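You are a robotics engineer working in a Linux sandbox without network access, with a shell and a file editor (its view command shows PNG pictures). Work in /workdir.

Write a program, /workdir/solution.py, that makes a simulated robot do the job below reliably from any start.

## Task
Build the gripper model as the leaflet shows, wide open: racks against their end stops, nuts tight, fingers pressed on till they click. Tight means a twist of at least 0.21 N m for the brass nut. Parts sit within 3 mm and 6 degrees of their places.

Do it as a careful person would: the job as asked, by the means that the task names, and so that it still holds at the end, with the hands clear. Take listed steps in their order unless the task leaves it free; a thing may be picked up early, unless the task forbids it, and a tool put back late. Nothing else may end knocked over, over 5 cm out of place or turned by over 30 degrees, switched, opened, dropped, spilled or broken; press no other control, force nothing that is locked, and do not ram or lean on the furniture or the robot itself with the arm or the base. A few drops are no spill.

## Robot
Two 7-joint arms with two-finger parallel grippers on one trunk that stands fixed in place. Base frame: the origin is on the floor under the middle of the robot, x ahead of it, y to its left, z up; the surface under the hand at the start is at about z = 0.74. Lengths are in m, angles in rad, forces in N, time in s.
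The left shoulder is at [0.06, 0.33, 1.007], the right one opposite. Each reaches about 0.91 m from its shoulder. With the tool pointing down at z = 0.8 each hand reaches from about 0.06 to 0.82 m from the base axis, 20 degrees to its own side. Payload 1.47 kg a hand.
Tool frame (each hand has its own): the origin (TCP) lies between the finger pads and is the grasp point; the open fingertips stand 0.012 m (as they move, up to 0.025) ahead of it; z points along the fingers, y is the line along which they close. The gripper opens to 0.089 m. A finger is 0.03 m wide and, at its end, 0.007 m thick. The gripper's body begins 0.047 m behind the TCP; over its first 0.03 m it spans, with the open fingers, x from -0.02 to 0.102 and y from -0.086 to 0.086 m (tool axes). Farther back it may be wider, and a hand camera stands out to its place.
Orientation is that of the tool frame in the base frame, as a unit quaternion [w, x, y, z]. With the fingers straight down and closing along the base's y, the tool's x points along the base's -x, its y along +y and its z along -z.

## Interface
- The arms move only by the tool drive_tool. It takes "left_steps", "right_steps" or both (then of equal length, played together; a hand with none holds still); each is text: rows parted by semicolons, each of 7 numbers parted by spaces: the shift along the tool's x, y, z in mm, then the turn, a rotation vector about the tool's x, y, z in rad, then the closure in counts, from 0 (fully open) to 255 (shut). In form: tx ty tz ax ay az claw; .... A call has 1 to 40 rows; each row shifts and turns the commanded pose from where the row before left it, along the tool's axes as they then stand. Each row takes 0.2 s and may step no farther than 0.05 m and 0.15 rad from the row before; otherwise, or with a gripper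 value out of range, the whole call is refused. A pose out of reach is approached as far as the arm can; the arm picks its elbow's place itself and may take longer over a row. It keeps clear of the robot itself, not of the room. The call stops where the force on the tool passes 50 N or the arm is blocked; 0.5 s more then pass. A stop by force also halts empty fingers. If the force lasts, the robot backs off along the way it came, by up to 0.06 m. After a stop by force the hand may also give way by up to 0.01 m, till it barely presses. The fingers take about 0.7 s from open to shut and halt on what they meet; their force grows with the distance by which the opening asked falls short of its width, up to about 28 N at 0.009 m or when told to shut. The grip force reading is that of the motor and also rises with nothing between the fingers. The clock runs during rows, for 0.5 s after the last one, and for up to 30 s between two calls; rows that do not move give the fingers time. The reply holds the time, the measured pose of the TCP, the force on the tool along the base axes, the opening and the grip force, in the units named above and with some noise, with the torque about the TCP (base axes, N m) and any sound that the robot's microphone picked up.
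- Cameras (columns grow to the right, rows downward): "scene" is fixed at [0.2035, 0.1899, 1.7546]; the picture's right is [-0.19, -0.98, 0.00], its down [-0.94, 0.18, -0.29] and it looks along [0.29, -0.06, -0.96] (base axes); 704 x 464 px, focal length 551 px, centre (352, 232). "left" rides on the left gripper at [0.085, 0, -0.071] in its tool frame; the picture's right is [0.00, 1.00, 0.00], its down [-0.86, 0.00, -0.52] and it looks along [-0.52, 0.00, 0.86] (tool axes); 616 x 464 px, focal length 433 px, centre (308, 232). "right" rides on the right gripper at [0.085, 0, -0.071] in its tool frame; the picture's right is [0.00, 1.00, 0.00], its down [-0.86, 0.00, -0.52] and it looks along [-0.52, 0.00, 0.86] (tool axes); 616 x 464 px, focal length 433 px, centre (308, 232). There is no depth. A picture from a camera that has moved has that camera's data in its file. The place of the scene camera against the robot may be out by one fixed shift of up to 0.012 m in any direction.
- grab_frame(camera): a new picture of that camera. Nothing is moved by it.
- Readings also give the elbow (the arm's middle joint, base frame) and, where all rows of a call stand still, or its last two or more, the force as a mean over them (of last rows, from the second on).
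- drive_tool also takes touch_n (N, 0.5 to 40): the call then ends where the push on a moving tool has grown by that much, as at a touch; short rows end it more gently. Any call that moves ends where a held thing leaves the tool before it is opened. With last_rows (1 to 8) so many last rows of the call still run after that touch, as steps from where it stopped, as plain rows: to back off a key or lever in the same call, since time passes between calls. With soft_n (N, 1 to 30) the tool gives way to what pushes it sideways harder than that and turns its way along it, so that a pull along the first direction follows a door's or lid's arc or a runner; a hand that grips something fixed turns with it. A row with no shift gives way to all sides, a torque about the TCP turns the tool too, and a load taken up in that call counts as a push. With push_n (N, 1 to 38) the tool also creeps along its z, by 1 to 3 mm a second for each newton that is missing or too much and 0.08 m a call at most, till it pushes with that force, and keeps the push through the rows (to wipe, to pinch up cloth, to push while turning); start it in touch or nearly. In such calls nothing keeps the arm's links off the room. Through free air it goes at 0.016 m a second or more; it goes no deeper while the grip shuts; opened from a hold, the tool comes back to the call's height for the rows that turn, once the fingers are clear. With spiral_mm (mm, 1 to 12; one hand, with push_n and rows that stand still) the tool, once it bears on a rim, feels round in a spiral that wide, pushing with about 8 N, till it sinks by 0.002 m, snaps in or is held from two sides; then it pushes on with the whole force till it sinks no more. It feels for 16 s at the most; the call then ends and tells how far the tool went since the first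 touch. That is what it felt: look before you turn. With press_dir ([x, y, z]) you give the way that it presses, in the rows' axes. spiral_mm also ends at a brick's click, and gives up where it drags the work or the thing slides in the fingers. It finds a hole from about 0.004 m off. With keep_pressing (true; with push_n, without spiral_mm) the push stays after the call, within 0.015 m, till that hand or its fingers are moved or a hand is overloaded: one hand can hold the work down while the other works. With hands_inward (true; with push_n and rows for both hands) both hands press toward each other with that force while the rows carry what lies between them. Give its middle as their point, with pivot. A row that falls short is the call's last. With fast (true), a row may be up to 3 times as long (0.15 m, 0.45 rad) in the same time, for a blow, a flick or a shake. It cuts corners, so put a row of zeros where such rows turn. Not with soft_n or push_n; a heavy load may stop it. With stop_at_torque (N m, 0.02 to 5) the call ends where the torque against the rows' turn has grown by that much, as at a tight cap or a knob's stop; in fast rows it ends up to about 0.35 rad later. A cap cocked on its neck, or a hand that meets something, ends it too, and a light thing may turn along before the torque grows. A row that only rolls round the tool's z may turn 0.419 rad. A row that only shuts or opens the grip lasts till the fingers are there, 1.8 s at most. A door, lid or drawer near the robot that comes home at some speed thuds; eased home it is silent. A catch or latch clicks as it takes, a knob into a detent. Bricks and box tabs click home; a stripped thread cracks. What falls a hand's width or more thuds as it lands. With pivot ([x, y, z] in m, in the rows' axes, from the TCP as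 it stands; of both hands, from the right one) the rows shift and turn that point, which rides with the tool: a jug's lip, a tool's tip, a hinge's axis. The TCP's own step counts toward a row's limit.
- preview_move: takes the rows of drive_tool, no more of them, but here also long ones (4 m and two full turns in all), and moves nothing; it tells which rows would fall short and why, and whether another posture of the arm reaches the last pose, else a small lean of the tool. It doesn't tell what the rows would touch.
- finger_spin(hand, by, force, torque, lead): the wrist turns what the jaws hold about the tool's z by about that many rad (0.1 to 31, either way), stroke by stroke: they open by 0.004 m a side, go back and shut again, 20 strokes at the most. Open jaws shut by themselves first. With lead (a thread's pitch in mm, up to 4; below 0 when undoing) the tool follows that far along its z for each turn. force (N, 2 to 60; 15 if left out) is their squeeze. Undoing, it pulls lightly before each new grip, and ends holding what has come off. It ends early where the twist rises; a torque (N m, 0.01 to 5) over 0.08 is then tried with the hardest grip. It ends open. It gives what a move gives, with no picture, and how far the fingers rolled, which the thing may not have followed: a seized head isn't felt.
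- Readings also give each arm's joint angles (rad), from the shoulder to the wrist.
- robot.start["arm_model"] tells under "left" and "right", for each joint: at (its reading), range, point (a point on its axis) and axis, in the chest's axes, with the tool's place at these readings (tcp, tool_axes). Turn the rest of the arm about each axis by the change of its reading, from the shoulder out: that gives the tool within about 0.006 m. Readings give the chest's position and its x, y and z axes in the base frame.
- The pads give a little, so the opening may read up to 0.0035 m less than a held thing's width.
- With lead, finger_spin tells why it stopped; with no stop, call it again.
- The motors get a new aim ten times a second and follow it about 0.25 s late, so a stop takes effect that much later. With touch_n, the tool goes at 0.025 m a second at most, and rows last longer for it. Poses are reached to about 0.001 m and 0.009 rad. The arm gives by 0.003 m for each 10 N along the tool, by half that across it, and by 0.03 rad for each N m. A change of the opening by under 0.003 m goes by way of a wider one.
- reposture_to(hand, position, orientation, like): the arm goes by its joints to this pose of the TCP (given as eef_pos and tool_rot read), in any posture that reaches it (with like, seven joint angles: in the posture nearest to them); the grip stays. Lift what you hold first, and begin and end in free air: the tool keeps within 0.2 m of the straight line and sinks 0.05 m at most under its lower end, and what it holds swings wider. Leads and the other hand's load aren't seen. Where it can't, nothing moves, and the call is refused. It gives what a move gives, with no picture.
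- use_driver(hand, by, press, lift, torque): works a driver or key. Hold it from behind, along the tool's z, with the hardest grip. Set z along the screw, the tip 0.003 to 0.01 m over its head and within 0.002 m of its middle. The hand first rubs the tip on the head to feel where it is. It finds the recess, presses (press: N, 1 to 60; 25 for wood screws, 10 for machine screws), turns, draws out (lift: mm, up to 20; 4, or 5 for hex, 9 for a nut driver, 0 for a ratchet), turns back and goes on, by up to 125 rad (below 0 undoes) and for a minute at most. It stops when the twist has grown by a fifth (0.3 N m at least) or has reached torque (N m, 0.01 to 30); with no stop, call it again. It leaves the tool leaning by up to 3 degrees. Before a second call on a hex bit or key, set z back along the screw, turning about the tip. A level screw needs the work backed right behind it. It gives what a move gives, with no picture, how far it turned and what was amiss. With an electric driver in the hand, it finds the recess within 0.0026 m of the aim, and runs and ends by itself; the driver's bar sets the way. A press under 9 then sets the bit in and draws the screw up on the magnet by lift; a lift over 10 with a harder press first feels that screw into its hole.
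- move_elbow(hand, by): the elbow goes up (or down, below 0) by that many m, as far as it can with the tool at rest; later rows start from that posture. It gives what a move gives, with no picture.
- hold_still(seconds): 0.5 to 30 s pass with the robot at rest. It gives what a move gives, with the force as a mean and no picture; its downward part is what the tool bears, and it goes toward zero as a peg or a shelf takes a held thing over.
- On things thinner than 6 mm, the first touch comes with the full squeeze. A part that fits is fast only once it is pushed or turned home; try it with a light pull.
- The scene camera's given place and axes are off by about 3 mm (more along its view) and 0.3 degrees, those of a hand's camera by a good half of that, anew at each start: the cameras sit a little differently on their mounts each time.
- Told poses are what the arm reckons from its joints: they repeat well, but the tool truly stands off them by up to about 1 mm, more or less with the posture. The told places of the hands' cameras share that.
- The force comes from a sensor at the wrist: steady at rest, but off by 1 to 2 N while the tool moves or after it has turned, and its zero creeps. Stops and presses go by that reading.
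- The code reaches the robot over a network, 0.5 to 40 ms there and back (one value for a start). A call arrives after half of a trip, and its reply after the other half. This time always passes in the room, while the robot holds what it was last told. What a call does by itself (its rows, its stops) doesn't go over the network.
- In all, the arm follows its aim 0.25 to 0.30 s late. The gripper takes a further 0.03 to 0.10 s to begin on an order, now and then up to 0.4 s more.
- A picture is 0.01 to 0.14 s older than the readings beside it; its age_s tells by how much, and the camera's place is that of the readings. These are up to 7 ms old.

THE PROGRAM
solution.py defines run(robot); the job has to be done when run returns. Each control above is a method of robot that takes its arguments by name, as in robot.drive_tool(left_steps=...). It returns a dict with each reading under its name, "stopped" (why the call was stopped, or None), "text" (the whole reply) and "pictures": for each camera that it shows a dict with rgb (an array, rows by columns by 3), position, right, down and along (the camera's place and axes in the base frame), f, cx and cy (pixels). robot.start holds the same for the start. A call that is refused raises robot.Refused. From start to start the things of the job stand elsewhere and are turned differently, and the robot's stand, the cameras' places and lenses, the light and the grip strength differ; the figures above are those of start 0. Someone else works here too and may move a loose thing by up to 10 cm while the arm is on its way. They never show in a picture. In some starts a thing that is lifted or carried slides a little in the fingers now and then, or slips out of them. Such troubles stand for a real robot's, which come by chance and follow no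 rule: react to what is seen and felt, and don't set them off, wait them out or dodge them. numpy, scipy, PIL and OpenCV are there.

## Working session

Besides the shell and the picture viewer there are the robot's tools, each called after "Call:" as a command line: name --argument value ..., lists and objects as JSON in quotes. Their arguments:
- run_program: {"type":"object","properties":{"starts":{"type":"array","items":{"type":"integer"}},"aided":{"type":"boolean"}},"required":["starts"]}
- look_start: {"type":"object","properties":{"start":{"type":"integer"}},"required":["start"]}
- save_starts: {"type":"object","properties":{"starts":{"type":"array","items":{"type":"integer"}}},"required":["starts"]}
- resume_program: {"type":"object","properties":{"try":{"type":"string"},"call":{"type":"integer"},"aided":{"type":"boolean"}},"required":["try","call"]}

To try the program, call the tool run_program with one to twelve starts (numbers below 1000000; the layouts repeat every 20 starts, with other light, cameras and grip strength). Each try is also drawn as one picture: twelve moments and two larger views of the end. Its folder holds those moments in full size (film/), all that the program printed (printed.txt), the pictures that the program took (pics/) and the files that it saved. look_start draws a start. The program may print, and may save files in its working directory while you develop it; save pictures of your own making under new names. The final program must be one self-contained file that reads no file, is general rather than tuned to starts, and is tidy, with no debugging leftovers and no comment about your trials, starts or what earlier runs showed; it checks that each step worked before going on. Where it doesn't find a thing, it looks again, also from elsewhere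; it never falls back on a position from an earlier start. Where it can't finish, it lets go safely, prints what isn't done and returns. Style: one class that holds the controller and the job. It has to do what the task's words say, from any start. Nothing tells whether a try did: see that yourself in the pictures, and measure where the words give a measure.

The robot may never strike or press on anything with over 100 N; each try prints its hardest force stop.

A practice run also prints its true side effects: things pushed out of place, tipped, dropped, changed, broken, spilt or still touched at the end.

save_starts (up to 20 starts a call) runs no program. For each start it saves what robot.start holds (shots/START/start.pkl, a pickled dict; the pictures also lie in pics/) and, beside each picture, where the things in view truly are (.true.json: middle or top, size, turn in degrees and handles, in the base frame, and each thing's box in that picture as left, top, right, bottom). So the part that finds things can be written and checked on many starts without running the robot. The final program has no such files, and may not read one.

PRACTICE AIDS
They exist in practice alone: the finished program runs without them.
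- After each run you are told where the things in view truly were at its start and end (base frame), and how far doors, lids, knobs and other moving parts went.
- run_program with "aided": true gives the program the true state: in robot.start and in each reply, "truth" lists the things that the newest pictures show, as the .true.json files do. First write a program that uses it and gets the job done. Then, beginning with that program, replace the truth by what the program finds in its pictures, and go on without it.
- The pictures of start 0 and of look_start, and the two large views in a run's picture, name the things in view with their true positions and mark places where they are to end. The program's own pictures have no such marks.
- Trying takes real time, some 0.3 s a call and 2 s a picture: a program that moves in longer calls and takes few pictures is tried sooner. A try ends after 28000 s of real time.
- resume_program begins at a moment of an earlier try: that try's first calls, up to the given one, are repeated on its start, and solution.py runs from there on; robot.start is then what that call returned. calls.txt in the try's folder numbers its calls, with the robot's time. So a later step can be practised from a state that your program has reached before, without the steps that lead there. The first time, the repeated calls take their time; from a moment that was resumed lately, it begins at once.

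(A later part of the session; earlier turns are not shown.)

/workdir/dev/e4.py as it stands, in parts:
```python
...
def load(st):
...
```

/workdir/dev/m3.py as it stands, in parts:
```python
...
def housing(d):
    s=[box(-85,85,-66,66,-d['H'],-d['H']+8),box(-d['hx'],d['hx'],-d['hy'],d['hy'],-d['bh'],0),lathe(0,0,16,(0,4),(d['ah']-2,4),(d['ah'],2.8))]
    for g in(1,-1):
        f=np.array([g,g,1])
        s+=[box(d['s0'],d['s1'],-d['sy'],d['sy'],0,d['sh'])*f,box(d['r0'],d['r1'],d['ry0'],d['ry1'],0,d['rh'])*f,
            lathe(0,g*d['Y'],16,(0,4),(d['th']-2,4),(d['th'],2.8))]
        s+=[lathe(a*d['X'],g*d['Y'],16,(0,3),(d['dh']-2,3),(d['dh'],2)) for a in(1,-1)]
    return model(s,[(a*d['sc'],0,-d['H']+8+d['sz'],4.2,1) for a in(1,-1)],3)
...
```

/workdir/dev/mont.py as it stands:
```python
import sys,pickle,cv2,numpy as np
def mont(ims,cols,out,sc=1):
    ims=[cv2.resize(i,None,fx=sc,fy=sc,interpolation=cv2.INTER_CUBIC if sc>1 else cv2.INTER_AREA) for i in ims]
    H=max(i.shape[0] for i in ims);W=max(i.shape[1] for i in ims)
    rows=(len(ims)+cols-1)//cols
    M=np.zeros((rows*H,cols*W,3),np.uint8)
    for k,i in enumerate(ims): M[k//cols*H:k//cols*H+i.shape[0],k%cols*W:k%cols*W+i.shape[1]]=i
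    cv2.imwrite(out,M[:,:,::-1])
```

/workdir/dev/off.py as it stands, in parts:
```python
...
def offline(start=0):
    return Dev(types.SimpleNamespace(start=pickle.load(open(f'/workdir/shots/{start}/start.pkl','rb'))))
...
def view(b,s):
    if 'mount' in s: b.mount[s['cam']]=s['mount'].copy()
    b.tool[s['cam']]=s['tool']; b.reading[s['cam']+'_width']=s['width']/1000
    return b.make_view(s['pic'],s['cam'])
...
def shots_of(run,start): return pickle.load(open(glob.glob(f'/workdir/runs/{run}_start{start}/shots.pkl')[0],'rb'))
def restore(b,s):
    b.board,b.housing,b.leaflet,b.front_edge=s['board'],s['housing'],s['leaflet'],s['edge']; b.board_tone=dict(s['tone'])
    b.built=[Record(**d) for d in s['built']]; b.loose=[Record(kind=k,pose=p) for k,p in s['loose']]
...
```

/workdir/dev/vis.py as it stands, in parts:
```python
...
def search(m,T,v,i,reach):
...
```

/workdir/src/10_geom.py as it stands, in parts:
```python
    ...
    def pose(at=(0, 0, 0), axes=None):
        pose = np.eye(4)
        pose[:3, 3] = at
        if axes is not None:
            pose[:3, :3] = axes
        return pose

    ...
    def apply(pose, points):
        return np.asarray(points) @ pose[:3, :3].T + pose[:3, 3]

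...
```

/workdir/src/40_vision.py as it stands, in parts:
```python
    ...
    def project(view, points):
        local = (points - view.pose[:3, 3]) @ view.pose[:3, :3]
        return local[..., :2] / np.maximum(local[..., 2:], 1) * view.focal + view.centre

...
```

```bash
cd /workdir && sed -n '59,103p;159,275p' runs/017_start60/printed.txt | cut -c1-210
```

```text
[260] DONE bar
[274] inspect left bar 0.73 0.72 [306.79 201.79 749.18] yaw 96.3 tilt 90.0
[279] regrip left [-1.25 -2.17  8.  ] 16 16 lean 30 to [420.31 227.25 807.1 ] yaw -150.0 tilt 90.0
[284] pre [0.3 0.1] 0.68
[288] gripped 16.4 of 16 off [-0.1   0.09 -0.77] [-1.1  0.4  3.1]
[288] lift [ 0.1  0.1 -0.4]
Trying again: the left hand was stopped in row 3 (left hand): the held thing left the tool; the commanded pose is now the measured one.
[318] housing [396.43  54.04 798.  ] yaw 3.5 tilt 0.0 0.74 0.43
[355] inspect right pad 0.62 0.65 [ 636.54 -130.48  763.04] yaw 77.7 tilt 90.0
[363] inspect right rack 0.6 0.58 [ 524.29 -149.55  753.01] yaw 86.9 tilt 0.0
[376] inspect left rack 0.52 0.65 [547.41 350.6  751.71] yaw -87.9 tilt 0.1
[385] inspect left bar 0.51 0.68 [305.16 201.97 749.28] yaw 95.2 tilt 90.1
[385] stock [('cover', 0.82), ('finger', 0.75), ('nut', 0.7), ('pad', 0.67), ('nut', 0.67), ('finger', 0.65), ('pad', 0.65), ('rack', 0.58), ('rack', 0.65), ('bar', 0.68)] missing []
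[392] inspect left bar 0.68 0.68 [305.06 202.11 749.34] yaw 95.2 tilt 90.1
[396] regrip left [-1.25 -2.17  8.  ] 16 16 lean 30 to [420.31 227.25 807.1 ] yaw -150.0 tilt 90.0
[401] pre [0.2 0.1] 0.7
[404] gripped 16.4 of 16 off [ 0.09 -0.13 -0.1 ] [-1.   0.4  4.6]
[405] lift [-0.2  0.1 -0.7]
[411] hold [ 0.19 -0.01 -0.02] 0.75 free [ 1.15 -0.01 -2.74] [-0.   -2.12  0.19] 0.81
[414] set down [ 0.32  0.03 -0.28] [0.4 0.1 0.2]
[427] inspect left bar 0.68 0.5 [419.65 227.47 806.35] yaw 53.2 tilt 90.0
[431] regrip left [ 2.47  0.   10.47] 20 16 lean 45 to [424.33 220.28 752.  ] yaw 120.0 tilt 0.0
[436] pre [0.8 1.2] 0.8
[439] gripped 20.0 of 20 off [-0.8  -0.61 -0.56] [ 0.  -0.1  0.2]
[440] lift [ 0.1  0.1 -0.6]
[445] hold [-1.85  0.24 -0.04] 0.81 free [-1.26  0.26 -1.23] [ 0.   -0.82 -0.1 ] 0.9
[449] set down [ 0.52  0.16 -1.69] [ 0.2 -0.3  0.2]
[460] inspect left bar 0.5 0.85 [424.93 220.21 751.96] yaw 120.1 tilt 0.0
[460] direct left [0.  0.  5.5] 20 16 lean 0 to [398.47  10.51 797.25] yaw -176.8 tilt 1.0
[466] pre [0.4 0.1] 0.88
[470] gripped 20.0 of 20 off [ 0.24  0.55 -0.15] [ 0.1 -0.2  0.2]
[471] lift [ 0.1 -0.2 -0.8]
[475] hold [-0.27 -0.43 -0.05] 0.88 free [-0.17 -0.42 -0.26] [-0.   -0.07  0.02] 0.89
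[475] track [ 0.42 -0.2   0.32] [396.44  54.27 797.03] yaw 3.4 tilt 1.0 0.59
[476] hold [ 0.19  0.27 -0.05] 0.88 free [ 0.3   0.27 -0.26] [-0.    0.02 -0.08] 0.89
[476] track [-0.01 -0.04  0.23] [396.43  54.3  796.81] yaw 3.4 tilt 1.0 0.59
[476] hover [0.08 0.07 2.84]
[478] hover [ 0.63 -0.14  2.84]
[478] hover [-0.27  0.36  0.64]
[480] sink 8 [-0.11 -0.44 25.13] [-0.8  1.   0.4] [-0.03, -0.03, 0.01] []
[499] spiral [-0.31 -0.04  2.13] stopped in row 3 (left hand): it sank and bears again, or is held from two sides; the commanded pose is now the measured one
[501] sink 8 [ 0.5  -0.2   0.73] [ 0.2 -0.2  0.8] [0.01, 0.03, -0.06] []
[503] track [ 0.16 -0.06 -0.01] [396.59  54.37 796.82] yaw 3.4 tilt 1.1 0.54
[503] measure bar [ -0.29 -43.73   0.01] yaw -179.9 tilt 0.0 0.85
[503] DONE bar
[659] DONE cover
[668] inspect left nut 0.7 0.8 [350.5  372.87 751.02] yaw -2.1 tilt 0.0
[668] direct left [-0.  0.  2.] 29 16 lean 0 to [393.65  97.12 820.14] yaw -56.6 tilt 1.0
[672] pre [0.3 0.1] 0.72
[676] gripped 28.8 of 29 off [0.66 0.5  0.18] [-0.1  0.   0.2]
[677] lift [ 0.1  0.  -0.9]
[681] hold [0.23 0.02 0.01] 0.7 free [-0.24  0.03  0.44] [-0.02 -0.23 -0.08] 0.71
[681] track [ 0.03  0.05 -0.12] [396.64  53.58 796.27] yaw 3.6 tilt 1.0 0.53
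[682] hold [-0.13  0.15  0.  ] 0.69 free [-0.38  0.17  0.22] [-0.02 -0.18 -0.15] 0.7
[682] track [-0.04  0.02 -0.11] [396.6   53.62 796.38] yaw 3.6 tilt 1.0 0.49
[682] hover [-0.07  0.59  2.95]
[684] hover [-0.22  0.09  3.05]
[685] hover [-0.42 -0.31  0.45]
[686] sink 4 [-0.5   0.18  6.35] [ 0.3 -0.9 -4.4] [0.06, 0.05, -0.01] []
[747] spin [-0.8   1.38  8.15] [ 0.5 -0.4  0.3] ['fingers rolled: 17.802', 'strokes: 7']
[806] spin [-1.4   1.38  5.55] [ 0.5 -0.3  0.3] ['fingers rolled: 15.708', 'strokes: 6']
[829] spin [-1.1   1.58  5.95] [-0.1 -0.2  0.4] ['fingers rolled: 1.85', 'strokes: 3', 'stopped: the twist at the wrist rose to the torque asked for']
[901] undo [-2.    1.18  9.15] 44.4 ['fingers rolled: -15.9', 'strokes: 7']
[976] undo [-2.    0.88 11.95] 44.4 ['fingers rolled: -15.708', 'strokes: 6']
[1008] undo [-2.3   1.38 18.65] 28.8 ['fingers rolled: -6.283', 'strokes: 3', 'stopped: it has come off its thread and is still held']
Trying again: the nut did not run down its stud.
[1009] lift [ 0.2 -0.3  0. ]
[1036] housing [400.27  54.51 798.  ] yaw 3.9 tilt 0.0 0.61 0.3
[1053] inspect left pad 0.54 0.69 [510.23 434.69 746.92] yaw -129.3 tilt 90.0
[1065] inspect right nut 0.54 0.78 [ 354.45 -171.15  752.27] yaw 11.9 tilt 0.0
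[1065] stock [('finger', 0.73), ('finger', 0.69), ('pad', 0.64), ('pad', 0.69), ('nut', 0.78)] missing []
[1074] hold [ 0.25  0.18 -0.  ] 0.04 free [ 1.59 -0.21 -3.72] [-0.    5.26 -0.02] 0.23
[1075] SHORT (np.float64(3.893074409081579), np.float64(0.3906815297238051)) [425.03 239.44 781.84] yaw -55.3 tilt 174.7 [1.484, 0.262, -1.182, 2.515, 0.33, 0.621, -0.941] []
[1077] set down [ 1.47 -0.24  6.86] [ 0.   0.1 -0.7]
[1088] inspect left nut 0.8 0.78 [423.86 241.97 752.12] yaw -9.8 tilt 0.0
[1088] direct left [-0.  0.  2.] 29 16 lean 0 to [397.27  98.   822.  ] yaw -26.1 tilt 0.0
[1094] pre [0.3 0.1] 0.72
[1098] gripped 28.8 of 29 off [ 0.3  -0.22  0.46] [0.1 0.3 0. ]
[1099] lift [ 0.1  0.3 -1. ]
[1102] hold [-0.37 -0.39  0.04] 0.58 free [-1.84 -0.36  1.5 ] [-0.02 -0.33 -0.07] 0.7
[1102] track [0.18 0.1  0.9 ] [400.23  54.3  797.1 ] yaw 3.8 tilt 0.0 0.24
Trying again: the housing is not where it was.
[1103] lift [ 0.  -0.2 -0.7]
[1127] housing [394.77  53.63 798.  ] yaw 3.2 tilt 0.0 0.66 0.46
[1141] inspect right pad 0.61 0.64 [ 657.97 -135.31  763.01] yaw -102.7 tilt 90.0
[1141] stock [('finger', 0.73), ('finger', 0.69), ('nut', 0.67), ('pad', 0.65), ('pad', 0.64)] missing []
[1149] hold [0.44 0.47 0.03] 0.58 free [-1.19  0.56  1.59] [-0.02 -0.56  0.04] 0.71
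[1152] set down [0.03 0.19 0.77] [ 0.  -0.1  0.3]
[1162] inspect left nut 0.78 0.79 [423.74 241.35 751.11] yaw -20.4 tilt 0.0
[1166] direct right [-0.  0.  2.] 29 16 lean 0 to [392.3   97.16 822.  ] yaw -26.8 tilt 0.0
[1172] pre [1.  0.3] 0.73
[1176] gripped 28.8 of 29 off [ 0.01  0.17 -0.32] [ 0.1 -0.5 -0.4]
[1177] lift [ 0.   0.  -0.6]
[1180] hold [-1.48 -0.01 -0.03] 0.53 free [-0.81 -0.08 -0.83] [ 0.   -0.37  0.14] 0.61
[1180] track [ 0.61 -0.04  0.52] [394.86  54.23 797.48] yaw 3.1 tilt 0.1 0.49
[1182] hold [-0.77  0.1  -0.03] 0.46 free [ 0.69  0.02 -1.66] [ 0.01 -0.04  0.07] 0.6
[1182] track [-0.25  0.07 -0.08] [394.87  53.97 797.56] yaw 3.1 tilt 0.2 0.48
[1182] hover [ 0.39 -0.02  3.28]
[1183] hover [0.38 0.08 3.08]
[1184] hover [-0.92 -0.22  0.38]
[1186] sink 4 [0.74 0.38 5.98] [-0.2  0.  -0.1] [-0.03, -0.04, 0.0] []
[1206] spin [1.34 1.08 4.58] [-0.4 -0.2  0.4] ['fingers rolled: 3.84', 'strokes: 2', 'stopped: the grip shut on nothing']
[1208] spin [1.34 1.08 4.58] [-0.4 -0.2  0.4] ['fingers rolled: 0.0', 'strokes: 0', 'stopped: the jaws are shut, and hold nothing']
[1210] spin [1.34 1.08 4.58] [-0.2  0.   0.4] ['fingers rolled: 0.0', 'strokes: 0', 'stopped: the jaws are shut, and hold nothing']
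[1212] spin [1.34 1.08 4.58] [-0.4 -0.1  0.5] ['fingers rolled: 0.0', 'strokes: 0', 'stopped: the jaws are shut, and hold nothing']
[1214] undo [1.34 1.08 4.58] 0.0 ['fingers rolled: 0.0', 'strokes: 0', 'stopped: the jaws are shut, and hold nothing']
Trying again: the nut did not run down its stud.
[1244] housing [395.69  54.33 798.  ] yaw 3.7 tilt 0.0 0.64 0.44
[1262] inspect left pad 0.61 0.68 [509.88 435.19 745.67] yaw -9.5 tilt 90.0
[1271] inspect left nut 0.45 0.77 [667.92 357.44 756.84] yaw -63.0 tilt 155.7
[1271] stock [('finger', 0.74), ('finger', 0.7), ('nut', 0.68), ('pad', 0.64), ('pad', 0.68), ('nut', 0.77)] missing []
[1283] inspect right nut 0.68 0.77 [ 354.42 -170.99  752.41] yaw 12.1 tilt 0.0
[1283] direct right [0. 0. 2.] 29 16 lean 0 to [392.46  97.52 821.53] yaw 33.1 tilt 0.2
[1289] pre [0.1 0.6] 0.71
[1293] gripped 28.8 of 29 off [ 0.27  0.31 -0.12] [ 0.   0.  -0.1]
[1294] lift [ 0.2  0.  -0.5]
[1297] hold [-0.54 -0.14  0.02] 0.65 free [-0.76 -0.13  0.3 ] [-0.01  0.31  0.12] 0.65
[1297] track [-0.17  0.    0.21] [394.84  53.81 797.35] yaw 3.2 tilt 0.2 0.52
[1299] hold [ 0.54 -0.08  0.02] 0.6 free [ 0.49 -0.07  0.24] [0.   0.6  0.02] 0.63
[1299] track [-0.    0.02  0.23] [394.86  53.8  797.12] yaw 3.1 tilt 0.3 0.52
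[1299] hover [-0.2   0.47  3.54]
[1300] hover [0.38 0.07 3.44]
[1301] hover [ 0.08 -0.23  0.24]
[1302] sink 4 [-0.78  0.28  7.24] [-0.4 -0.1  0. ] [0.05, 0.04, 0.03] []
[1364] spin [-1.38  0.58  2.44] [ 0.5 -0.2 -0.1] ['fingers rolled: 18.85', 'strokes: 7']
[1430] spin [-2.18 -0.42 -0.16] [ 0.7 -0.1  0.1] ['fingers rolled: 14.399', 'strokes: 7', 'stopped: the twist at the wrist rose to the torque asked for']
[1433] track [-0.61 -0.86 -0.68] [394.08  54.5  797.81] yaw 3.8 tilt 0.4 0.51
[1433] measure nut [-0.3  43.61 24.  ] yaw -3.2 tilt 0.0 0.69
[1433] DONE nut
[1445] inspect left nut 0.77 0.75 [668.41 357.1  758.15] yaw -63.6 tilt 155.1
[1450] regrip left [ 1.33 -4.96 -0.89] 29 16 lean 36 to [433.99 234.94 766.59] yaw 135.0 tilt 90.0
[1455] pre [1.2 0.5] 0.75
[1459] gripped 28.8 of 29 off [ 0.71 -0.44 -0.17] [-0.3 -0.1 -0.2]
[1460] lift [ 0.1  0.2 -1. ]
[1467] hold [ 1.47 -0.24  0.02] 0.47 free [ 1.92 -0.25  0.06] [ 0.   -4.    0.05] 0.72
[1470] set down [ 0.11 -0.65 -0.64] [-0.4  0.1  0.8]
[1482] inspect left nut 0.75 0.59 [433.32 234.18 765.71] yaw 134.8 tilt 90.0
[1485] regrip left [ 1.34 -4.99 13.95] 29 16 lean 30 to [424.33 240.28 752.  ] yaw 20.0 tilt 0.0
[1491] pre [0.5 0.3] 0.75
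[1494] gripped 28.8 of 29 off [-0.53  0.23  0.21] [0.3 0.1 0. ]
[1495] lift [ 0.2  0.  -0.8]
[1501] hold [-1.66 -0.1  -0.04] 0.55 free [-1.1  -0.06  1.91] [ 0.    8.   -0.09] 0.75
[1505] set down [-0.04 -0.74 -2.69] [ 0.  -0.4  0. ]
[1516] inspect left nut 0.59 0.78 [424.28 240.14 751.11] yaw 20.8 tilt 0.0
[1516] direct left [-0.  0.  2.] 29 16 lean 0 to [396.76  10.99 821.83] yaw 3.8 tilt 0.4
[1522] pre [0.3 0. ] 0.7
[1526] gripped 28.8 of 29 off [-0.23  0.09  0.18] [ 0.1 -0.1  0.6]
[1527] lift [-0.3  0.  -0.7]
[1530] hold [-0.06 -0.2  -0.  ] 0.72 free [-0.48 -0.22  0.29] [ 0.   -0.61 -0.14] 0.73
[1530] track [-0.45 -0.66  1.51] [394.57  55.14 796.3 ] yaw 4.1 tilt 0.5 0.58
[1532] hold [ 0.05  0.15 -0.01] 0.7 free [-0.12  0.16  0.06] [-0.01 -0.49 -0.07] 0.71
[1532] track [-0.13 -0.    0.38] [394.53  55.26 795.92] yaw 4.1 tilt 0.6 0.6
[1532] hover [-0.22 -0.42  3.57]
[1533] hover [0.64 0.08 2.87]
[1534] hover [-0.06  0.58  0.47]
[1535] sink 4 [-0.68 -0.03  7.67] [-0.5  0.7  0.3] [-0.01, -0.08, 0.0] []
[1597] spin [-0.68 -0.73  3.67] [0.7 0.2 0.2] ['fingers rolled: 17.977', 'strokes: 7']
[1663] spin [-0.68 -1.53  1.17] [ 0.4  0.3 -0.1] ['fingers rolled: 14.853', 'strokes: 7', 'stopped: the twist at the wrist rose to the torque asked for']
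[1666] track [ 1.21 -0.66 -0.3 ] [394.06  53.96 796.21] yaw 3.9 tilt 0.6 0.54
[1666] measure nut [ -0.07 -43.27  24.  ] yaw 176.2 tilt 0.0 0.72
[1666] DONE nut
[1675] inspect left finger 0.74 0.8 [468.08 381.36 751.47] yaw -148.4 tilt 0.0
```

```bash
cd /workdir && sed -n '63,96p' runs/017_start78/printed.txt | cut -c1-210; python3 - <<'E'
import pickle,numpy as np
s=pickle.load(open('shots/0/start.pkl','rb'))
m=s['arm_model']['right']
print(m if not isinstance(m,dict) else {k:v for k,v in m.items()})
E
```

```text
[243] DONE bar
[257] inspect left bar 0.81 0.85 [718.65 278.99 749.46] yaw 92.3 tilt 90.0
[263] regrip left [1.75 3.03 8.  ] 16 9 lean 30 to [453.09 214.63 807.1 ] yaw -130.0 tilt 90.0
[268] pre [0.2 0. ] 0.74
Trying again: the fingers met something on their way to the bar.
[300] housing [483.3  -10.92 798.  ] yaw 174.5 tilt 0.0 0.8 0.62
[335] inspect left rack 0.53 0.67 [598.23 300.58 751.76] yaw -88.1 tilt 0.1
[335] stock [('cover', 0.88), ('bar', 0.82), ('finger', 0.79), ('finger', 0.77), ('pad', 0.74), ('nut', 0.7), ('nut', 0.7), ('pad', 0.66), ('rack', 0.62), ('rack', 0.67)] missing []
[346] inspect left bar 0.82 0.85 [718.69 279.07 749.25] yaw 92.4 tilt 90.0
[351] regrip left [1.75 3.03 8.  ] 16 9 lean 30 to [453.09 214.63 807.1 ] yaw -130.0 tilt 90.0
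[357] pre [0.1 0.1] 0.75
Trying again: the fingers met something on their way to the bar.
[388] housing [483.24 -10.71 798.  ] yaw 174.5 tilt 0.0 0.73 0.61
[415] inspect left nut 0.49 0.33 [652.36 430.68 754.77] yaw 88.2 tilt 90.0
[423] inspect left nut 0.48 0.33 [638.29 430.32 754.66] yaw -84.0 tilt 90.0
[434] inspect right nut 0.38 0.79 [ 374.3  -264.07  740.34] yaw 10.0 tilt 0.0
[434] stock [('cover', 0.87), ('bar', 0.83), ('rack', 0.8), ('finger', 0.77), ('finger', 0.74), ('nut', 0.72), ('pad', 0.7), ('rack', 0.7), ('pad', 0.63), ('nut', 0.79)] missing []
[448] inspect left bar 0.83 0.85 [718.75 278.96 749.43] yaw 92.3 tilt 90.0
[453] regrip left [1.75 3.03 8.  ] 16 9 lean 30 to [453.09 214.63 807.1 ] yaw -130.0 tilt 90.0
[460] pre [0.4 0. ] 0.78
Trying again: the fingers met something on their way to the bar.
[491] housing [483.4  -10.74 798.  ] yaw 174.5 tilt 0.0 0.79 0.65
[491] stock [('cover', 0.87), ('bar', 0.82), ('finger', 0.78), ('pad', 0.77), ('finger', 0.75), ('rack', 0.74), ('nut', 0.72), ('rack', 0.68), ('pad', 0.66), ('nut', 0.62)] missing []
[512] inspect left bar 0.82 0.85 [718.76 279.05 749.66] yaw 92.3 tilt 90.0
[518] regrip left [1.75 3.03 8.  ] 16 9 lean 30 to [453.09 214.63 807.1 ] yaw -130.0 tilt 90.0
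[523] pre [0.3 0. ] 0.82
[527] gripped 16.3 of 16 off [ 0.25  0.24 -0.89] [-0.1 -0.2  0.2]
[528] lift [-0.1  0.  -0.7]
[534] hold [ 1.59  0.52 -0.02] 0.51 free [ 3.48  0.42 -5.52] [-0.   -3.62  0.18] 0.75
[537] set down [ 0.28 -0.15  1.67] [0.3 0.1 0.3]
[550] inspect left bar 0.85 0.52 [455.38 217.   806.86] yaw -172.4 tilt 90.0
[554] regrip left [ 2.47  0.   10.47] 20 16 lean 45 to [459.26 209.46 752.  ] yaw 120.0 tilt 0.0
[559] pre [0.1 0.2] 0.78
[563] gripped 20.1 of 20 off [-0.44 -0.63 -0.48] [0.1 0.2 0.1]
{'at': [0.80529, -0.15184, -0.29758, 2.01743, -0.04643, 1.2699, -2.61642], 'range': [[-3.05433, 3.05433], [-2.02458, 2.05949], [-3.05433, 3.05433], [-0.05236, 3.15905], [-3.05433, 3.05433], [-1.65806, 3.10669], [-3.05433, 3.05433]], 'point': [[0.06, -0.33, 0.0], [0.06, -0.33, 0.0], [0.0293, -0.362, 0.2896], [0.0748, -0.3368, 0.2972], [0.3795, -0.1646, 0.2696], [0.3795, -0.1646, 0.2696], [0.4453, -0.1266, 0.1726]], 'axis': [[0.0, 0.0, 1.0], [-0.721, 0.6929, 0.0], [-0.1048, -0.1091, 0.9885], [-0.4885, 0.8715, 0.0444], [0.8266, 0.4784, -0.2965], [-0.5009, 0.8655, 0.0], [-0.0002, -0.0001, -1.0]], 'slides': [False, False, False, False, False, False, False], 'tcp': [0.4453, -0.1266, 0.0228], 'tool_axes': [[-1.0, 0.0005, 0.0002], [0.0005, 1.0, -0.0001], [-0.0002, -0.0001, -1.0]]}
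```

```bash
cd /workdir && cat src/00_head.py src/20_models.py; sed -n '/def fit(/,/^    def [a-z_]*(.*never/p' src/40_vision.py | head -70
```

```text
"""Builds the rack-and-pinion gripper model from its kit.

Parts are found by fitting the edges of their models to the hand cameras'
pictures, stood upright where they lie otherwise, and fitted in the order of
the leaflet.  Lengths are in mm, angles in degrees unless they are rotation
vectors, and poses are 4 x 4 matrices in the base frame.
"""
from itertools import islice, product
from types import SimpleNamespace as Record

import cv2
import numpy as np
from scipy.spatial import ConvexHull
from scipy.spatial.transform import Rotation

HANDS = ("left", "right")
SIDE = {"left": 1, "right": -1}
OTHER = {"left": "right", "right": "left"}
DOWN = np.diag([-1.0, 1.0, -1.0])       # tool axes with the fingers straight down
FULL_OPEN = 88.9
CAMERA_AT = np.array([85.0, 0.0, -70.5])
CAMERA_LOOKS = np.array([-0.517, 0.0, 0.856])
PLUMB_VIEW = 31.0                       # pitch of the tool at which its camera looks straight down
TABLE_Z = 740.0
BOARD_Z = 752.0
UP = np.array([0.0, 0.0, 1.0])
STUD_Y = 43.6
RELEASE = 7.0                           # how much the fingers open to leave a part
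SEATED = 3.2                            # a part that comes this near to its seat has caught on nothing
STOP_GAP = 1.3                          # a rack goes in this far from its end stop
PITCH = 1.25                            # of the studs' thread
TIGHT = 0.3                             # N m

SURVEY_SHIFTS = ((0, 0), (-30, 60), (30, -60), (-45, -30))
CALIBRATION_VIEWS = ((180, 31, 280), (250, 10, 200), (95, 10, 200), (0, 0, 170), (-15, -20, 230))
SLOT_SHADE = 0.8                        # a pad's slot is darker than this share of the face round it
PLAN_X, PLAN_Y, CELL = (100, 900), (-700, 700), 2     # extent and grain of a plan of the table
SURE = 0.62                             # a part with this score in wide views needs no close look
UNDECIDED = 0.3                         # value of a colour's map where a view tells nothing

COLOUR = {"housing": "dark", "label": "pale", "ring": "pale", "pinion": "brass", "bar": "pale", "rack": "pale",
          "cover": "blue", "nut": "brass", "finger": "orange", "pad": "dark"}

# Per part: how often it repeats round its upright axis, and whether it may be turned over.
SYMMETRY = {"ring": (12, True), "pinion": (12, False), "bar": (2, True), "rack": (1, False),
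            "cover": (2, True), "nut": (12, False), "finger": (1, False), "pad": (2, False)}

# Pairs of faces to hold a part by: their middle, the turn of a frame whose y runs from one to
# the other, their distance, and their half sizes along that frame's x and z.
PINCHES = {
    "ring": [((0, 0, 4), (0, 0, yaw), 22, 1, 4) for yaw in range(0, 180, 30)],
    "pinion": [pinch for yaw in range(0, 180, 30) for pinch in (
        ((0, 0, 12), (0, 0, yaw), 16, 1, 4), ((0, 0, 4), (0, 0, yaw + 15), 40.4, 1, 3.6))],
    "bar": [((0, 0, 8), (0, 0, 0), 20, 55, 8), ((0, 0, 8), (90, 0, 0), 16, 55, 10)],
    "rack": [((0, 0, 21), (0, 0, 90), 18, 10, 5), ((0, 0, 21), (0, 0, 0), 20, 9, 5)],
    "cover": [((0, 0, 4), (0, 0, 0), 48, 54, 4)],
    "nut": [((0, 0, 10), (0, 0, yaw + 15), 29, 3.8, 5) for yaw in range(0, 180, 30)],
    "finger": [((-3, 0, 8), (0, 0, 0), 22, 18, 8), ((15, 0, 22), (0, 0, 0), 22, 6, 11),
               ((0, 0, 8), (0, 0, 90), 42, 11, 8)],
    "pad": [((0, 0, 11), (0, 0, 90), 14, 11, 11), ((0, 0, 11), (0, 0, 0), 22, 7, 11),
            ((0, 0, 11), (90, 0, 0), 22, 7, 11)],
}
# Sideways places of the fingers on a short face and on a long one.
SHIFTS = {False: (0, -6, 6, -12, 12), True: (0, -18, 18, -36, 36, -50, 50)}


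class GripperBuilder:
    """Controls the robot and does the job."""

    # -------------------------------------------------------------------- models

    def model(self, solids, holes=(), slots=(), gap=2.0):
        """Samples the edges of a union of convex solids.

        Holes are (x, y, z, radius, facing) and slots (x, half length, half width, z, facing).
        """
        planes = [self.faces(solid) for solid in solids]
        rows = []

        def line(a, b, first, second):
            length = np.linalg.norm(b - a)
            count = max(1, round(length / gap))
            return [[*a + (b - a) * (k + 0.5) / count, *(b - a) / length, *first, *second, length / count]
                    for k in range(count)]

        for solid in solids:
            hull = ConvexHull(solid)
            for i, neighbours in enumerate(hull.neighbors):
                for j in neighbours[neighbours > i]:
                    first, second = hull.equations[[i, j], :3]
                    if first @ second < 0.9995:
                        rows += line(*solid[np.intersect1d(hull.simplices[i], hull.simplices[j])], first, second)
        edges = np.array(rows)
        buried = []
        for a, b in ((1, -0.5), (-0.5, 1), (1, 1)):
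            beside = edges[:, :3] + 0.2 * (a * edges[:, 6:9] + b * edges[:, 9:12])
            buried.append(np.any([self.distance(beside, solid) < 0 for solid in planes], axis=0))
        rows = list(edges[~(buried[0] | buried[1]) | (buried[2] & (buried[0] != buried[1]))])
        outer = len(rows)
        rims = [(self.lathe(x, y, max(12, round(6.3 * r / gap)), (z, r)), up) for x, y, z, r, up in holes]
        rims += [(self.loft(x, (z, dx, dy))[[0, 1, 3, 2]], up) for x, dx, dy, z, up in slots]
        for rim, up in rims:
            for a, b in zip(rim, np.roll(rim, 1, 0)):
                rows += line(a, b, (0, 0, up), (0, 0, up))
        edges = np.array(rows)
        rounded = (edges[:, 6:9] * edges[:, 9:12]).sum(1) > 0.87
        rounded[outer:] = False
        corners = np.vstack(solids)
        corners = corners[ConvexHull(corners).vertices]
        low, high = corners.min(0), corners.max(0)
        volumes = [ConvexHull(solid).volume for solid in solids]
        return Record(solids=solids, planes=planes, corners=corners, low=low, high=high,
                      middle=(low + high) / 2, size=(high - low).max(),
                      weight_at=np.average([solid.mean(0) for solid in solids], axis=0, weights=volumes),
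                      points=edges[:, :3], tangents=edges[:, 3:6], sides=(edges[:, 6:9], edges[:, 9:12]),
                      lengths=edges[:, 12], rounded=rounded)

    def make_models(self):
        """The kit's parts, each upright with its origin on its underside; the housing's is on its deck."""
        box, loft, lathe = self.box, self.loft, self.lathe

        def pin(x, y, radius, height):
            return lathe(x, y, 16, (0, radius), (height - 1.3, radius), (height, radius - 1))

        def bores(height, *spots):
            return [(x, 0, z, radius, up) for x, radius in spots for z, up in ((0, -1), (height, 1))]

        half = [box(63, 69.1, -32.9, 32.9, 0, 9.8), box(23.3, 56.2, -14.3, -11.7, 0, 4.8),
                pin(0, STUD_Y, 4, 32.2), pin(40, STUD_Y, 3, 11.3), pin(-40, STUD_Y, 3, 11.3)]
        housing = [box(-85, 85, -66, 66, -46, -36), box(-70, 70, -53.6, 53.6, -26.5, 0), pin(0, 0, 4, 22.5)]
        housing += half + [solid * (-1, -1, 1) for solid in half]
        cog = np.array([(r, side * w, z) for side in (-1, 1) for r, w, z in (
            (13.6, 2.1, 0), (17.5, 2.3, 0), (20.85, 0.85, 0), (13.6, 2.1, 5.6), (17.5, 2.3, 5.6),
            (20.85, 0.85, 5.6), (13.6, 0.3, 8), (20.4, 0.3, 8))])
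        pinion = [lathe(0, 0, 24, (0, 14.4), (8, 14.4)), lathe(0, 0, 24, (8, 8.1), (16.1, 8.1))]
        pinion += [cog @ self.rot(z=30 * k).T for k in range(12)]
        tooth = np.array([(side * w, y, z) for side in (-1, 1) for w, y in ((3.45, -22), (1.25, -15))
                          for z in (2, 15.8)])
        rack = [box(-8.9, 8.9, -10, 10, 0, 25.6), box(-8.9, 8.9, -22, -10, 0, 15.8), box(-8.9, 88.5, -32.7, -22, 0, 15.8),
                loft(0, (25.6, 4.6, 6), (34, 4.6, 6), (35.6, 3.2, 4.7))]
        rack += [tooth + (19.9 + 9.425 * k, 0, 0) for k in range(8)]
        finger = [box(-21, 21, -11, 11, 0, 16), box(9, 21, -11, 11, 16, 34),
                  loft(15, (34, 3, 7), (48.6, 3, 7), (50.1, 1.9, 5.8))]
        nut = [lathe(0, 0, 12, (5, 15.1), (15.1, 15.1)), lathe(0, 0, 24, (0, 8.6), (5, 8.6))]
        pad = [box(-6.9, 6.9, -10.9, 10.9, 0, 16.8), box(-6, 6, -10, 10, 16, 18), box(-6.9, 6.9, -10.9, 10.9, 17.4, 21.9)]
        return {
            "housing": self.model(housing, [(x, 0, -35.3, 4.2, 1) for x in (-77, 77)], gap=3),
            "board": self.model([box(-150, 150, -320, 320, -12, 0)], gap=4),
            "label": self.model([box(-144, -132, -60, 60, 0, 0.3)], gap=8),
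            "leaflet": self.model([np.array([(x, y, z) for x, z in ((0, 0), (140, 268), (200, 0))
                                             for y in (-210, 210)], float)], gap=8),
            "ring": self.model([lathe(0, 0, 24, (0, 11.1), (8, 11.1))], bores(8, (0, 4.4))),
            "pinion": self.model(pinion, bores(16.1, (0, 4.3))),
            "bar": self.model([box(-55.1, 55.1, -10, 10, 0, 16.1)], bores(16.1, (0, 4.7), (-40, 3.6), (40, 3.6))),
            "rack": self.model(rack),
            "cover": self.model([box(-54, 54, -24, 24, 0, 8)], bores(8, (0, 8.8), (-STUD_Y, 4.7), (STUD_Y, 4.7))),
            "nut": self.model(nut, bores(15.1, (0, 4.4))),
            "finger": self.model(finger, slots=[(-11, 4.75, 6.25, 0, -1)]),
            "pad": self.model(pad, slots=[(0, 3, 7.1, 0, -1)]),
        }

    def describe_part(self, kind):
        """Adds a part's symmetries, the ways that it can lie and the ways to hold it to its model."""
        model = self.models[kind]
        folds, reversible = SYMMETRY[kind]
        flips = (np.eye(4), self.raised(self.turned(x=180), model.high[2]))[:1 + reversible]
        model.symmetries = [flip @ self.turned(z=360 * k / folds) for flip in flips for k in range(folds)]
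        model.rests = []
        for plane in self.faces(model.corners):
            axes = self.swing(-plane[:3], UP)
            corners = (model.corners - model.weight_at) @ axes.T
            base = corners[corners[:, 2] < corners[:, 2].min() + 0.3, :2]
            if ConvexHull(base).equations[:, 2].max() < -1:
                model.rests.append(axes)
        step = 8 if model.size > 60 else 15
        model.attitudes = self.distinct(model, [[self.rot(z=yaw) @ axes for yaw in range(0, 360, step)]
                                                for axes in model.rests], 0.7 * step)
        grips = [self.pinch_grips(model, *pinch) for pinch in PINCHES[kind]]
        model.grips = [grip for some in grips for grip in some]

    @staticmethod
    def distinct(model, groups, least):
        """Those attitudes of a part, in their groups, that differ by at least an angle from all before them."""
        symmetries = np.array(model.symmetries)[:, :3, :3]
        kept, copies = [[] for _ in groups], np.zeros((0, 9))
        for group, attitudes in zip(kept, groups):
            for axes in attitudes:
                if (copies @ axes.ravel() < 1 + 2 * np.cos(np.radians(least))).all():
                    group.append(axes)
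                    copies = np.vstack([copies, (axes @ symmetries).reshape(-1, 9)])
        return [group for group in kept if group]

    def assembly(self):
        """The housing with the parts built onto it, as one model in the housing's frame."""
        members = [(self.models["housing"], np.eye(4))] + [(self.models[step.kind], step.seat) for step in self.built]
        solids = [self.apply(at, solid) for model, at in members for solid in model.solids]
        corners = np.vstack([self.apply(at, model.corners) for model, at in members])

        def turned(vectors):
            return np.vstack([vectors(model) @ at[:3, :3].T for model, at in members])

        return Record(solids=solids, corners=corners, low=corners.min(0), high=corners.max(0),
                      planes=[planes for model, at in members for planes in self.placed(model.planes, at)],
                      points=np.vstack([self.apply(at, model.points) for model, at in members]),
                      tangents=turned(lambda model: model.tangents),
                      sides=(turned(lambda model: model.sides[0]), turned(lambda model: model.sides[1])),
                      lengths=np.hstack([model.lengths for model, _ in members]),
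                      rounded=np.hstack([model.rounded for model, _ in members]))

    def pinch_grips(self, model, centre, turn, width, half_length, half_height):
        """The firm grips on a pair of opposite faces, each with the tool's pose in the part's frame."""
        frame = self.pose(centre, self.rot(*turn))
        face = np.array(list(product(np.linspace(-1, 1, 15) * half_length, [0], np.linspace(-1, 1, 9) * half_height)))
        face = self.apply(frame, face)
        tip, grips = self.fingertip(width), []
        for lean, flip in product(range(0, 360, 15), (0, 180)):
            leaned = frame @ self.turned(y=lean) @ self.turned(z=flip)
            for shift, depth in product(SHIFTS[half_length > 25], (-5.2, -3.5, -1, 1, 2.5, 5, 8)):
                pose = leaned @ self.pose((shift, 0, depth - tip))
                local = (face - pose[:3, 3]) @ pose[:3, :3]
                covered = (np.abs(local[:, 0]) < 14) & (local[:, 2] < tip - 0.5) & (local[:, 2] > tip - 35)
                x, y, z = ((model.points - pose[:3, 3]) @ pose[:3, :3]).T
                in_the_way = (np.abs(x) < 15) & (np.abs(np.abs(y) - width / 2 - 7) < 6) & (z < tip + 0.9)
                if covered.sum() < 4 or in_the_way.any():
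                    continue
                spread = np.linalg.norm(face[covered].std(0))
                overlap = tip - local[covered, 2].min()
                lever = np.linalg.norm(face[covered].mean(0) - model.weight_at)
                if spread > 1.5:
                    grips.append(Record(pose=pose, width=width, centred=shift == 0,
                                        cost=12 / spread + 8 / overlap + lever / 15 + abs(shift) / 12))
        return grips

    @staticmethod
    def fingertip(opening):
        """How far the fingertips stand ahead of the TCP."""
        return np.sqrt(55 ** 2 - (opening / 2 - 9) ** 2) - 30

    def hand_solids(self, opening):
        """The two fingers (three solids each), the gripper's body, its camera and the wrist, in the tool's frame."""
        tip, inner = self.fingertip(opening), opening / 2
        shapes = (((0, 12, 7), (3, 15, 7), (40, 15, 7)), ((13, 11, 15), (42, 11, 15)),
                  ((40, 15, 15), (54, 15, 34), (75, 15, 45)))
        fingers = [np.array([(a * half, side * (inner + y), tip - back) for back, half, thick in levels
                             for a in (-1, 1) for y in (0, thick)]) for side in (-1, 1) for levels in shapes]
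        return fingers + [self.loft(0, (-47, 24, 52), (-75, 38, 54), (-85, 52, 54), (-215, 52, 52)),
                          self.box(30, 102, -16, 16, -100, -60), self.lathe(0, 0, 8, (-215, 120), (-310, 120))]

    def hand_model(self, opening):
        opening = int(min(opening, FULL_OPEN))
        if opening not in self.models:
            self.models[opening] = self.model(self.hand_solids(opening), gap=5)
        return self.models[opening]

    def fit(self, model, pose, views, slack=(10, 10, 10, 15, 15, 15), frame=np.eye(3), cover=(),
            reaches=(10, 8, 6, 4, 3, 2, 2)):
        """Fits a model's pose to the views and returns it with the share of its edges that were found.

        The slack says how far the guess may be out, along and about the axes of the frame.
        """
        guess = pose
        axes = np.kron(np.eye(2), frame[:3, :3])
        prior = axes @ np.diag(1 / np.r_[slack[:3], np.radians(slack[3:])] ** 2) @ axes.T
        for count, reach in enumerate(reaches):
            if count % 3 == 0:
                shown = [(view, self.visible(model, pose, view, cover)) for view in views]
            normal = prior.copy()
            right = -prior @ np.r_[pose[:3, 3] - guess[:3, 3], self.rotvec(pose[:3, :3] @ guess[:3, :3].T)]
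            matches = [self.match_edges(model, pose, view, index, reach) for view, index in shown if len(index)]
            for match in matches:
                normal += match.by_part.T @ (match.by_part * match.weights[:, None])
                right += match.by_part.T @ (match.weights * match.misses)
            pose = self.nudged(pose, np.linalg.solve(normal, right))
        return pose, sum(match.hit for match in matches) / (20 + sum(match.length for match in matches))

    def calibrate(self, hand, views):
        """Fits the housing's place on the board together with the mount of the camera that sees it."""
        model, pose = self.models["housing"], self.housing
        prior = 1 / np.array([100, 100, 1e-3, 1, 1, 1, 2, 2, 2, 0.004, 0.004, 0.004]) ** 2
        for reach in (18, 14, 10, 8, 6, 4, 3, 2, 2, 2):
            normal, right = np.diag(prior), -prior * np.r_[np.zeros(6), self.mount[hand]]
            for view in views:
                match = self.match_edges(model, pose, view, self.visible(model, pose, view), reach)
                slopes = np.hstack([match.by_part, match.by_camera])
                normal += slopes.T @ (slopes * match.weights[:, None])
                right += slopes.T @ (match.weights * match.misses)
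            step = np.linalg.solve(normal, right)
            pose = self.nudged(pose, step[:6])
            pose[2, 3] += BOARD_Z - self.apply(pose, self.loft(0, (-46, 70, 55)))[:, 2].max()
            self.mount[hand] += step[6:]
            for view in views:
                self.remount(view)
        self.housing = pose
        self.say("calibrated", hand, self.desc(pose), self.mount[hand] * (1, 1, 1, 57, 57, 57), [round(float(self.fit(model, pose, [v], (.001,) * 6, reaches=(2,))[1]), 2) for v in views])  # dbg
```

```bash
cd /workdir/dev && cat > p1.py <<'E'
from off import *
b=offline(); S=shots_of('017',61)
ims=[]
for s in S:
    if 1055<s['time']<1093 or 1173<s['time']<1177:
        restore(b,s); v=view(b,s)
        T=b.housing@b.pose((-27.6,0.2,60))
        uv=b.project(v,b.apply(T,[[0,0,0]]))[0].astype(int)
        x0,y0=np.clip(uv-(110,130),0,(616-220,464-220))
        im=(255*(v.rgb[y0:y0+220,x0:x0+220]/255.)**.6).astype(np.uint8)
        ims.append(cv2.resize(im,None,fx=2,fy=2,interpolation=cv2.INTER_CUBIC))
        print(s['time'],s['tag'],[(t['centre'],t['yaw'],t.get('size')) for t in s['truth'] if 'pad' in t['name'] or 'gripper finger' in t['name']])
im=np.vstack([np.hstack((ims+[ims[0]*0]*6)[k:k+3]) for k in (0,3)])
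cv2.imwrite('../v/a.png',im[...,::-1])
E
python3 p1.py
```

```text
1056.0 hover pad [([0.491, 0.022, 0.895], -80.0, [0.014, 0.022, 0.022]), ([0.272, -0.05, 0.763], -162.0, [0.014, 0.022, 0.022]), ([0.479, 0.09, 0.849], -81.0, [0.042, 0.022, 0.05]), ([0.492, 0.006, 0.849], 100.0, [0.042, 0.022, 0.05])]
1083.4 sits_well pad [([0.487, 0.025, 0.869], -80.0, [0.014, 0.022, 0.022]), ([0.272, -0.05, 0.763], -162.0, [0.014, 0.022, 0.022]), ([0.478, 0.088, 0.849], -81.0, [0.042, 0.022, 0.05]), ([0.49, 0.01, 0.849], 100.0, [0.042, 0.022, 0.05])]
1087.3 sits_well pad [([0.487, 0.025, 0.869], -80.0, [0.014, 0.022, 0.022]), ([0.272, -0.05, 0.763], -162.0, [0.014, 0.022, 0.022]), ([0.478, 0.088, 0.849], -81.0, [0.042, 0.022, 0.05]), ([0.49, 0.01, 0.849], 100.0, [0.042, 0.022, 0.05])]
1091.6 sits_well pad [([0.487, 0.025, 0.869], -80.0, [0.014, 0.022, 0.022]), ([0.272, -0.05, 0.763], -162.0, [0.014, 0.022, 0.022]), ([0.478, 0.088, 0.849], -81.0, [0.042, 0.022, 0.05]), ([0.49, 0.01, 0.849], 100.0, [0.042, 0.022, 0.05])]
1174.1 hover pad [([0.487, 0.025, 0.869], -80.0, [0.014, 0.022, 0.022]), ([0.487, 0.022, 0.921], 100.0, [0.014, 0.022, 0.022]), ([0.478, 0.088, 0.849], -81.0, [0.042, 0.022, 0.05]), ([0.49, 0.01, 0.849], 100.0, [0.042, 0.022, 0.05])]
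1175.5 hover pad [([0.487, 0.025, 0.869], -80.0, [0.014, 0.022, 0.022]), ([0.49, 0.021, 0.896], 100.0, [0.014, 0.022, 0.022]), ([0.478, 0.088, 0.849], -81.0, [0.042, 0.022, 0.05]), ([0.49, 0.01, 0.849], 100.0, [0.042, 0.022, 0.05])]
```

```bash
cd /workdir/dev && cat > h1.py <<'E'
import re,glob,numpy as np
np.set_printoptions(precision=2,suppress=True,linewidth=170)
def vec(l,k=0): return np.array([float(x) for x in re.findall(r'\[([^\[\]]*)\]',l)[1+k].replace(',',' ').split()])
seq=[];pads=[]
for f in sorted(glob.glob('../runs/017_*/printed.txt')):
    L=open(f).read().split('\n'); kind=None; H=[]
    for i,l in enumerate(L):
        if ' inspect ' in l: kind=l.split()[3]
        if ' direct ' in l: hand=l.split()[2]
        if ' track ' in l: yaw=float(re.search(r'yaw (\S+)',l).group(1))
        if ' measure finger' in l: side=np.sign(vec(l)[0])
        if ' hover ' in l: H.append(vec(l))
        elif ' sink ' in l and len(H)==3:
            s=vec(l); seq.append((kind,np.array(H+[s]))); 
            c,sn=np.cos(np.radians(yaw)),np.sin(np.radians(yaw))
            e=np.array([c*s[0]+sn*s[1],-sn*s[0]+c*s[1]])
            if kind=='pad': print(f[8:19],hand,'out/side',e*side,'z',s[2],'F',vec(l,1),'T',vec(l,2))
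            H=[]
        else: H=[]
A=np.array([s for k,s in seq])
for k in range(3):
    x,y=A[:,k,:2].ravel(),A[:,k+1,:2].ravel(); print(k,'sd',x.std().round(2),y.std().round(2),'slope',np.polyfit(x,y,1).round(2))
print(A[:,:,:2].mean(0), A[:,:3,2].mean(0),A[:,:3,2].std(0))
import collections
c=collections.defaultdict(list)
for k,s in seq: c[k].append(round(s[3,2],1))
for k in c: print(k,np.array(c[k]))
E
python3 h1.py; grep -h "sink 4" ../runs/01[4-7]*/printed.txt | cut -c1-100
```

```text
017_start60 right out/side [-0.37 -0.49] z -0.8 F [ 0.  -0.3  1.2] T [-0.02  0.01  0.02]
017_start60 left out/side [-0.12 -0.84] z 14.93 F [ 0.3 -0.1  0.5] T [0.   0.06 0.  ]
017_start60 left out/side [0.63 0.03] z 14.51 F [-0.2  0.3  0.8] T [0.04 0.04 0.01]
017_start61 left out/side [-0.25  0.34] z 13.96 F [-0.5  0.   0.3] T [0.02 0.03 0.  ]
017_start61 left out/side [ 0.69 -0.44] z 12.8 F [-0.3 -0.2  0.8] T [ 0.01  0.08 -0.01]
017_start61 right out/side [-0.25  0.26] z 20.19 F [-0.4 -0.6  1.2] T [-0.06 -0.02  0.  ]
017_start61 right out/side [-0.21  0.39] z 20.23 F [ 0.1 -0.5  1. ] T [-0.05 -0.03 -0.01]
017_start61 right out/side [-0.28  0.52] z 20.63 F [-0.2 -0.4  0.6] T [ 0.01  0.   -0.01]
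017_start61 right out/side [0.23 0.63] z 20.61 F [-1.  -0.1  1.4] T [-0.08 -0.06 -0.01]
017_start61 right out/side [0.74 0.63] z 20.8 F [0.5 0.6 1. ] T [0.   0.02 0.  ]
017_start61 right out/side [0.68 0.63] z 20.84 F [0.5 0.7 0.9] T [-0.05  0.02 -0.01]
017_start61 right out/side [0.47 0.78] z 20.74 F [-0.5 -0.4  0.9] T [ 0.04  0.   -0.01]
017_start61 right out/side [-0.05  0.42] z 20.71 F [0.3 0.2 0.9] T [-0.02  0.03  0.  ]
017_start61 right out/side [-0.56  0.12] z 21.0 F [-0.8  0.1  1.7] T [-0.05 -0.01  0.  ]
017_start61 right out/side [-0.05 -0.04] z 20.38 F [-0.3  0.   1.4] T [-0.05 -0.02  0.  ]
017_start61 right out/side [0.24 0.3 ] z 20.55 F [-0.7 -0.5  1. ] T [0.04 0.03 0.01]
017_start61 right out/side [-0.08  0.52] z 20.57 F [ 0.3 -0.3  1. ] T [-0.02  0.03  0.  ]
017_start61 right out/side [-0.32  0.73] z 20.95 F [ 0.  -0.3  0.8] T [ 0.   -0.08 -0.01]
017_start61 right out/side [-0.09  0.37] z 21.1 F [-0.1  0.5  1.1] T [ 0.   -0.01 -0.01]
017_start61 right out/side [-0.65  0.01] z 21.0 F [0.5 1.  1.2] T [-0.02  0.02  0.01]
017_start61 right out/side [0.46 0.2 ] z 20.27 F [0.5 0.2 0.3] T [0.01 0.06 0.  ]
017_start61 right out/side [0.04 0.32] z 20.33 F [0.1 0.4 0.1] T [ 0.   -0.01 -0.01]
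017_start61 right out/side [0.46 0.24] z 20.63 F [ 0.6 -0.6  1.1] T [ 0.02 -0.02 -0.01]
017_start67 right out/side [-0.6   0.21] z 13.61 F [-0.1  0.1  0. ] T [ 0.01 -0.02  0.  ]
017_start67 right out/side [-0.67 -0.08] z -0.73 F [-1.5 -1.7  6.2] T [-0.04  0.06  0.01]
017_start67 right out/side [ 0.45 -0.85] z -0.89 F [-1.3 -2.   5.6] T [-0.04 -0.01  0.01]
017_start68 left out/side [0.37 0.1 ] z 14.02 F [-0.4 -0.2  0.3] T [0.04 0.03 0.  ]
017_start68 left out/side [0.04 0.13] z 13.87 F [-0.4  0.3  0.8] T [0.01 0.03 0.  ]
017_start68 left out/side [-0.56 -0.93] z 13.98 F [0.2 0.  0.3] T [ 0.   -0.01  0.  ]
017_start68 left out/side [ 0.39 -1.39] z 14.45 F [-0.1 -0.1  0.9] T [ 0.04  0.04 -0.01]
017_start68 left out/side [-0.57  0.14] z 13.16 F [-0.6  0.2  0.3] T [-0.01  0.    0.02]
017_start78 left out/side [ 0.07 -0.31] z 13.9 F [0.  0.6 0.2] T [-0.01  0.01  0.  ]
017_start78 left out/side [0.28 0.03] z 14.73 F [-0.1  0.1  0.9] T [ 0.04 -0.01  0.01]
017_start78 right out/side [ 0.19 -1.19] z 14.39 F [ 0.3 -0.4 -0.5] T [0.06 0.05 0.  ]
017_start78 right out/side [0.04 0.13] z 0.27 F [ 0.2 -0.1  0.5] T [ 0.04 -0.01  0.01]
0 sd 0.73 0.43 slope [-0.19  0.02]
1 sd 0.43 0.42 slope [-0.45  0.1 ]
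2 sd 0.42 0.42 slope [-0.34  0.13]
[[-0.04 -0.05]
 [ 0.04  0.02]
 [ 0.11  0.06]
 [ 0.18  0.01]] [2.9  3.05 0.36] [0.6  0.41 0.68]
ring [ 0.9  0.3  0.4 20.8  2.7 20.9 21. ]
pinion [ 0.8 -0.3 -0.4 -0.5 -0.3]
bar [ 1.8 25.1  0.5 24.6  0.7  0.1  0.5 24.5 24.6  1.3  0.2]
rack [ 5.2  4.2  0.1 -0.7  1.9  0.   0.2 -0.4  0.3 -0.1]
cover [8.8 8.4 0.3 0.5 7.7]
nut [6.4 6.  7.2 7.7 6.3 6.3 5.7 6.4 6.6 5.8 7.1 7.6]
finger [-0.6  0.2 -0.6  0.1 -0.3 -0.9 -1.  -0.7 -1.  -0.2]
pad [-0.8 14.9 14.5 14.  12.8 20.2 20.2 20.6 20.6 20.8 20.8 20.7 20.7 21.  20.4 20.6 20.6 21.  21.1 21.  20.3 20.3 20.6 13.6 -0.7 -0.9 14.  13.9 14.  14.4 13.2 13.9 14.7
 14.4  0.3]
[772] sink 4 [-0.34  0.18  6.5 ] [-0.1 -0.1  0.5] [-0.01, -0.02, -0.01] []
[1014] sink 4 [-0.11 -0.09  6.86] [-0.1  0.  -0.1] [-0.07, -0.03, -0.01] []
[461] sink 4 [ 0.11 -0.63  6.48] [0.4 0.3 0.5] [-0.06, 0.04, -0.01] []
[689] sink 4 [-0.11 -0.14  5.86] [-0.2 -0.1 -0.2] [0.02, -0.01, -0.02] []
[519] sink 4 [ 0.59 -0.25  7.05] [-0.1 -0.2 -0.1] [-0.01, 0.01, 0.0] []
[698] sink 4 [-0.39  0.01  6.52] [ 0.2  0.  -0.2] [-0.01, 0.07, 0.0] []
[472] sink 4 [0.15 0.34 7.06] [-0.3  0.5 -0.1] [-0.01, 0.02, 0.01] []
[652] sink 4 [ 0.15 -0.4   6.49] [0.1 0.  0.2] [-0.01, 0.05, 0.01] []
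[686] sink 4 [-0.5   0.18  6.35] [ 0.3 -0.9 -4.4] [0.06, 0.05, -0.01] []
[1186] sink 4 [0.74 0.38 5.98] [-0.2  0.  -0.1] [-0.03, -0.04, 0.0] []
[1302] sink 4 [-0.78  0.28  7.24] [-0.4 -0.1  0. ] [0.05, 0.04, 0.03] []
[1535] sink 4 [-0.68 -0.03  7.67] [-0.5  0.7  0.3] [-0.01, -0.08, 0.0] []
[549] sink 4 [-0.15 -0.59  6.26] [-0.1 -0.4 -0.4] [0.08, 0.04, -0.01] []
[751] sink 4 [-0.72  0.5   6.29] [-0.1  0.1 -0.2] [-0.03, 0.08, -0.01] []
[418] sink 4 [0.49 0.32 5.66] [ 0.  -0.3  0.1] [0.0, -0.03, 0.0] []
[583] sink 4 [-0.4   0.57  6.45] [0.  0.2 0.5] [-0.04, 0.05, 0.0] []
[548] sink 4 [0.06 0.11 6.65] [-0.2  0.1  0.3] [0.0, 0.0, 0.02] []
[727] sink 4 [-0.23 -0.74  5.82] [-0.1 -0.1  0.3] [-0.01, 0.01, 0.0] []
[750] sink 4 [-0.35  0.36  7.06] [-0.3  0.4  0. ] [0.04, 0.15, -0.02] []
[937] sink 4 [ 0.23 -0.52  7.55] [ 0.6 -0.2  0.2] [0.01, 0.09, -0.02] []
```

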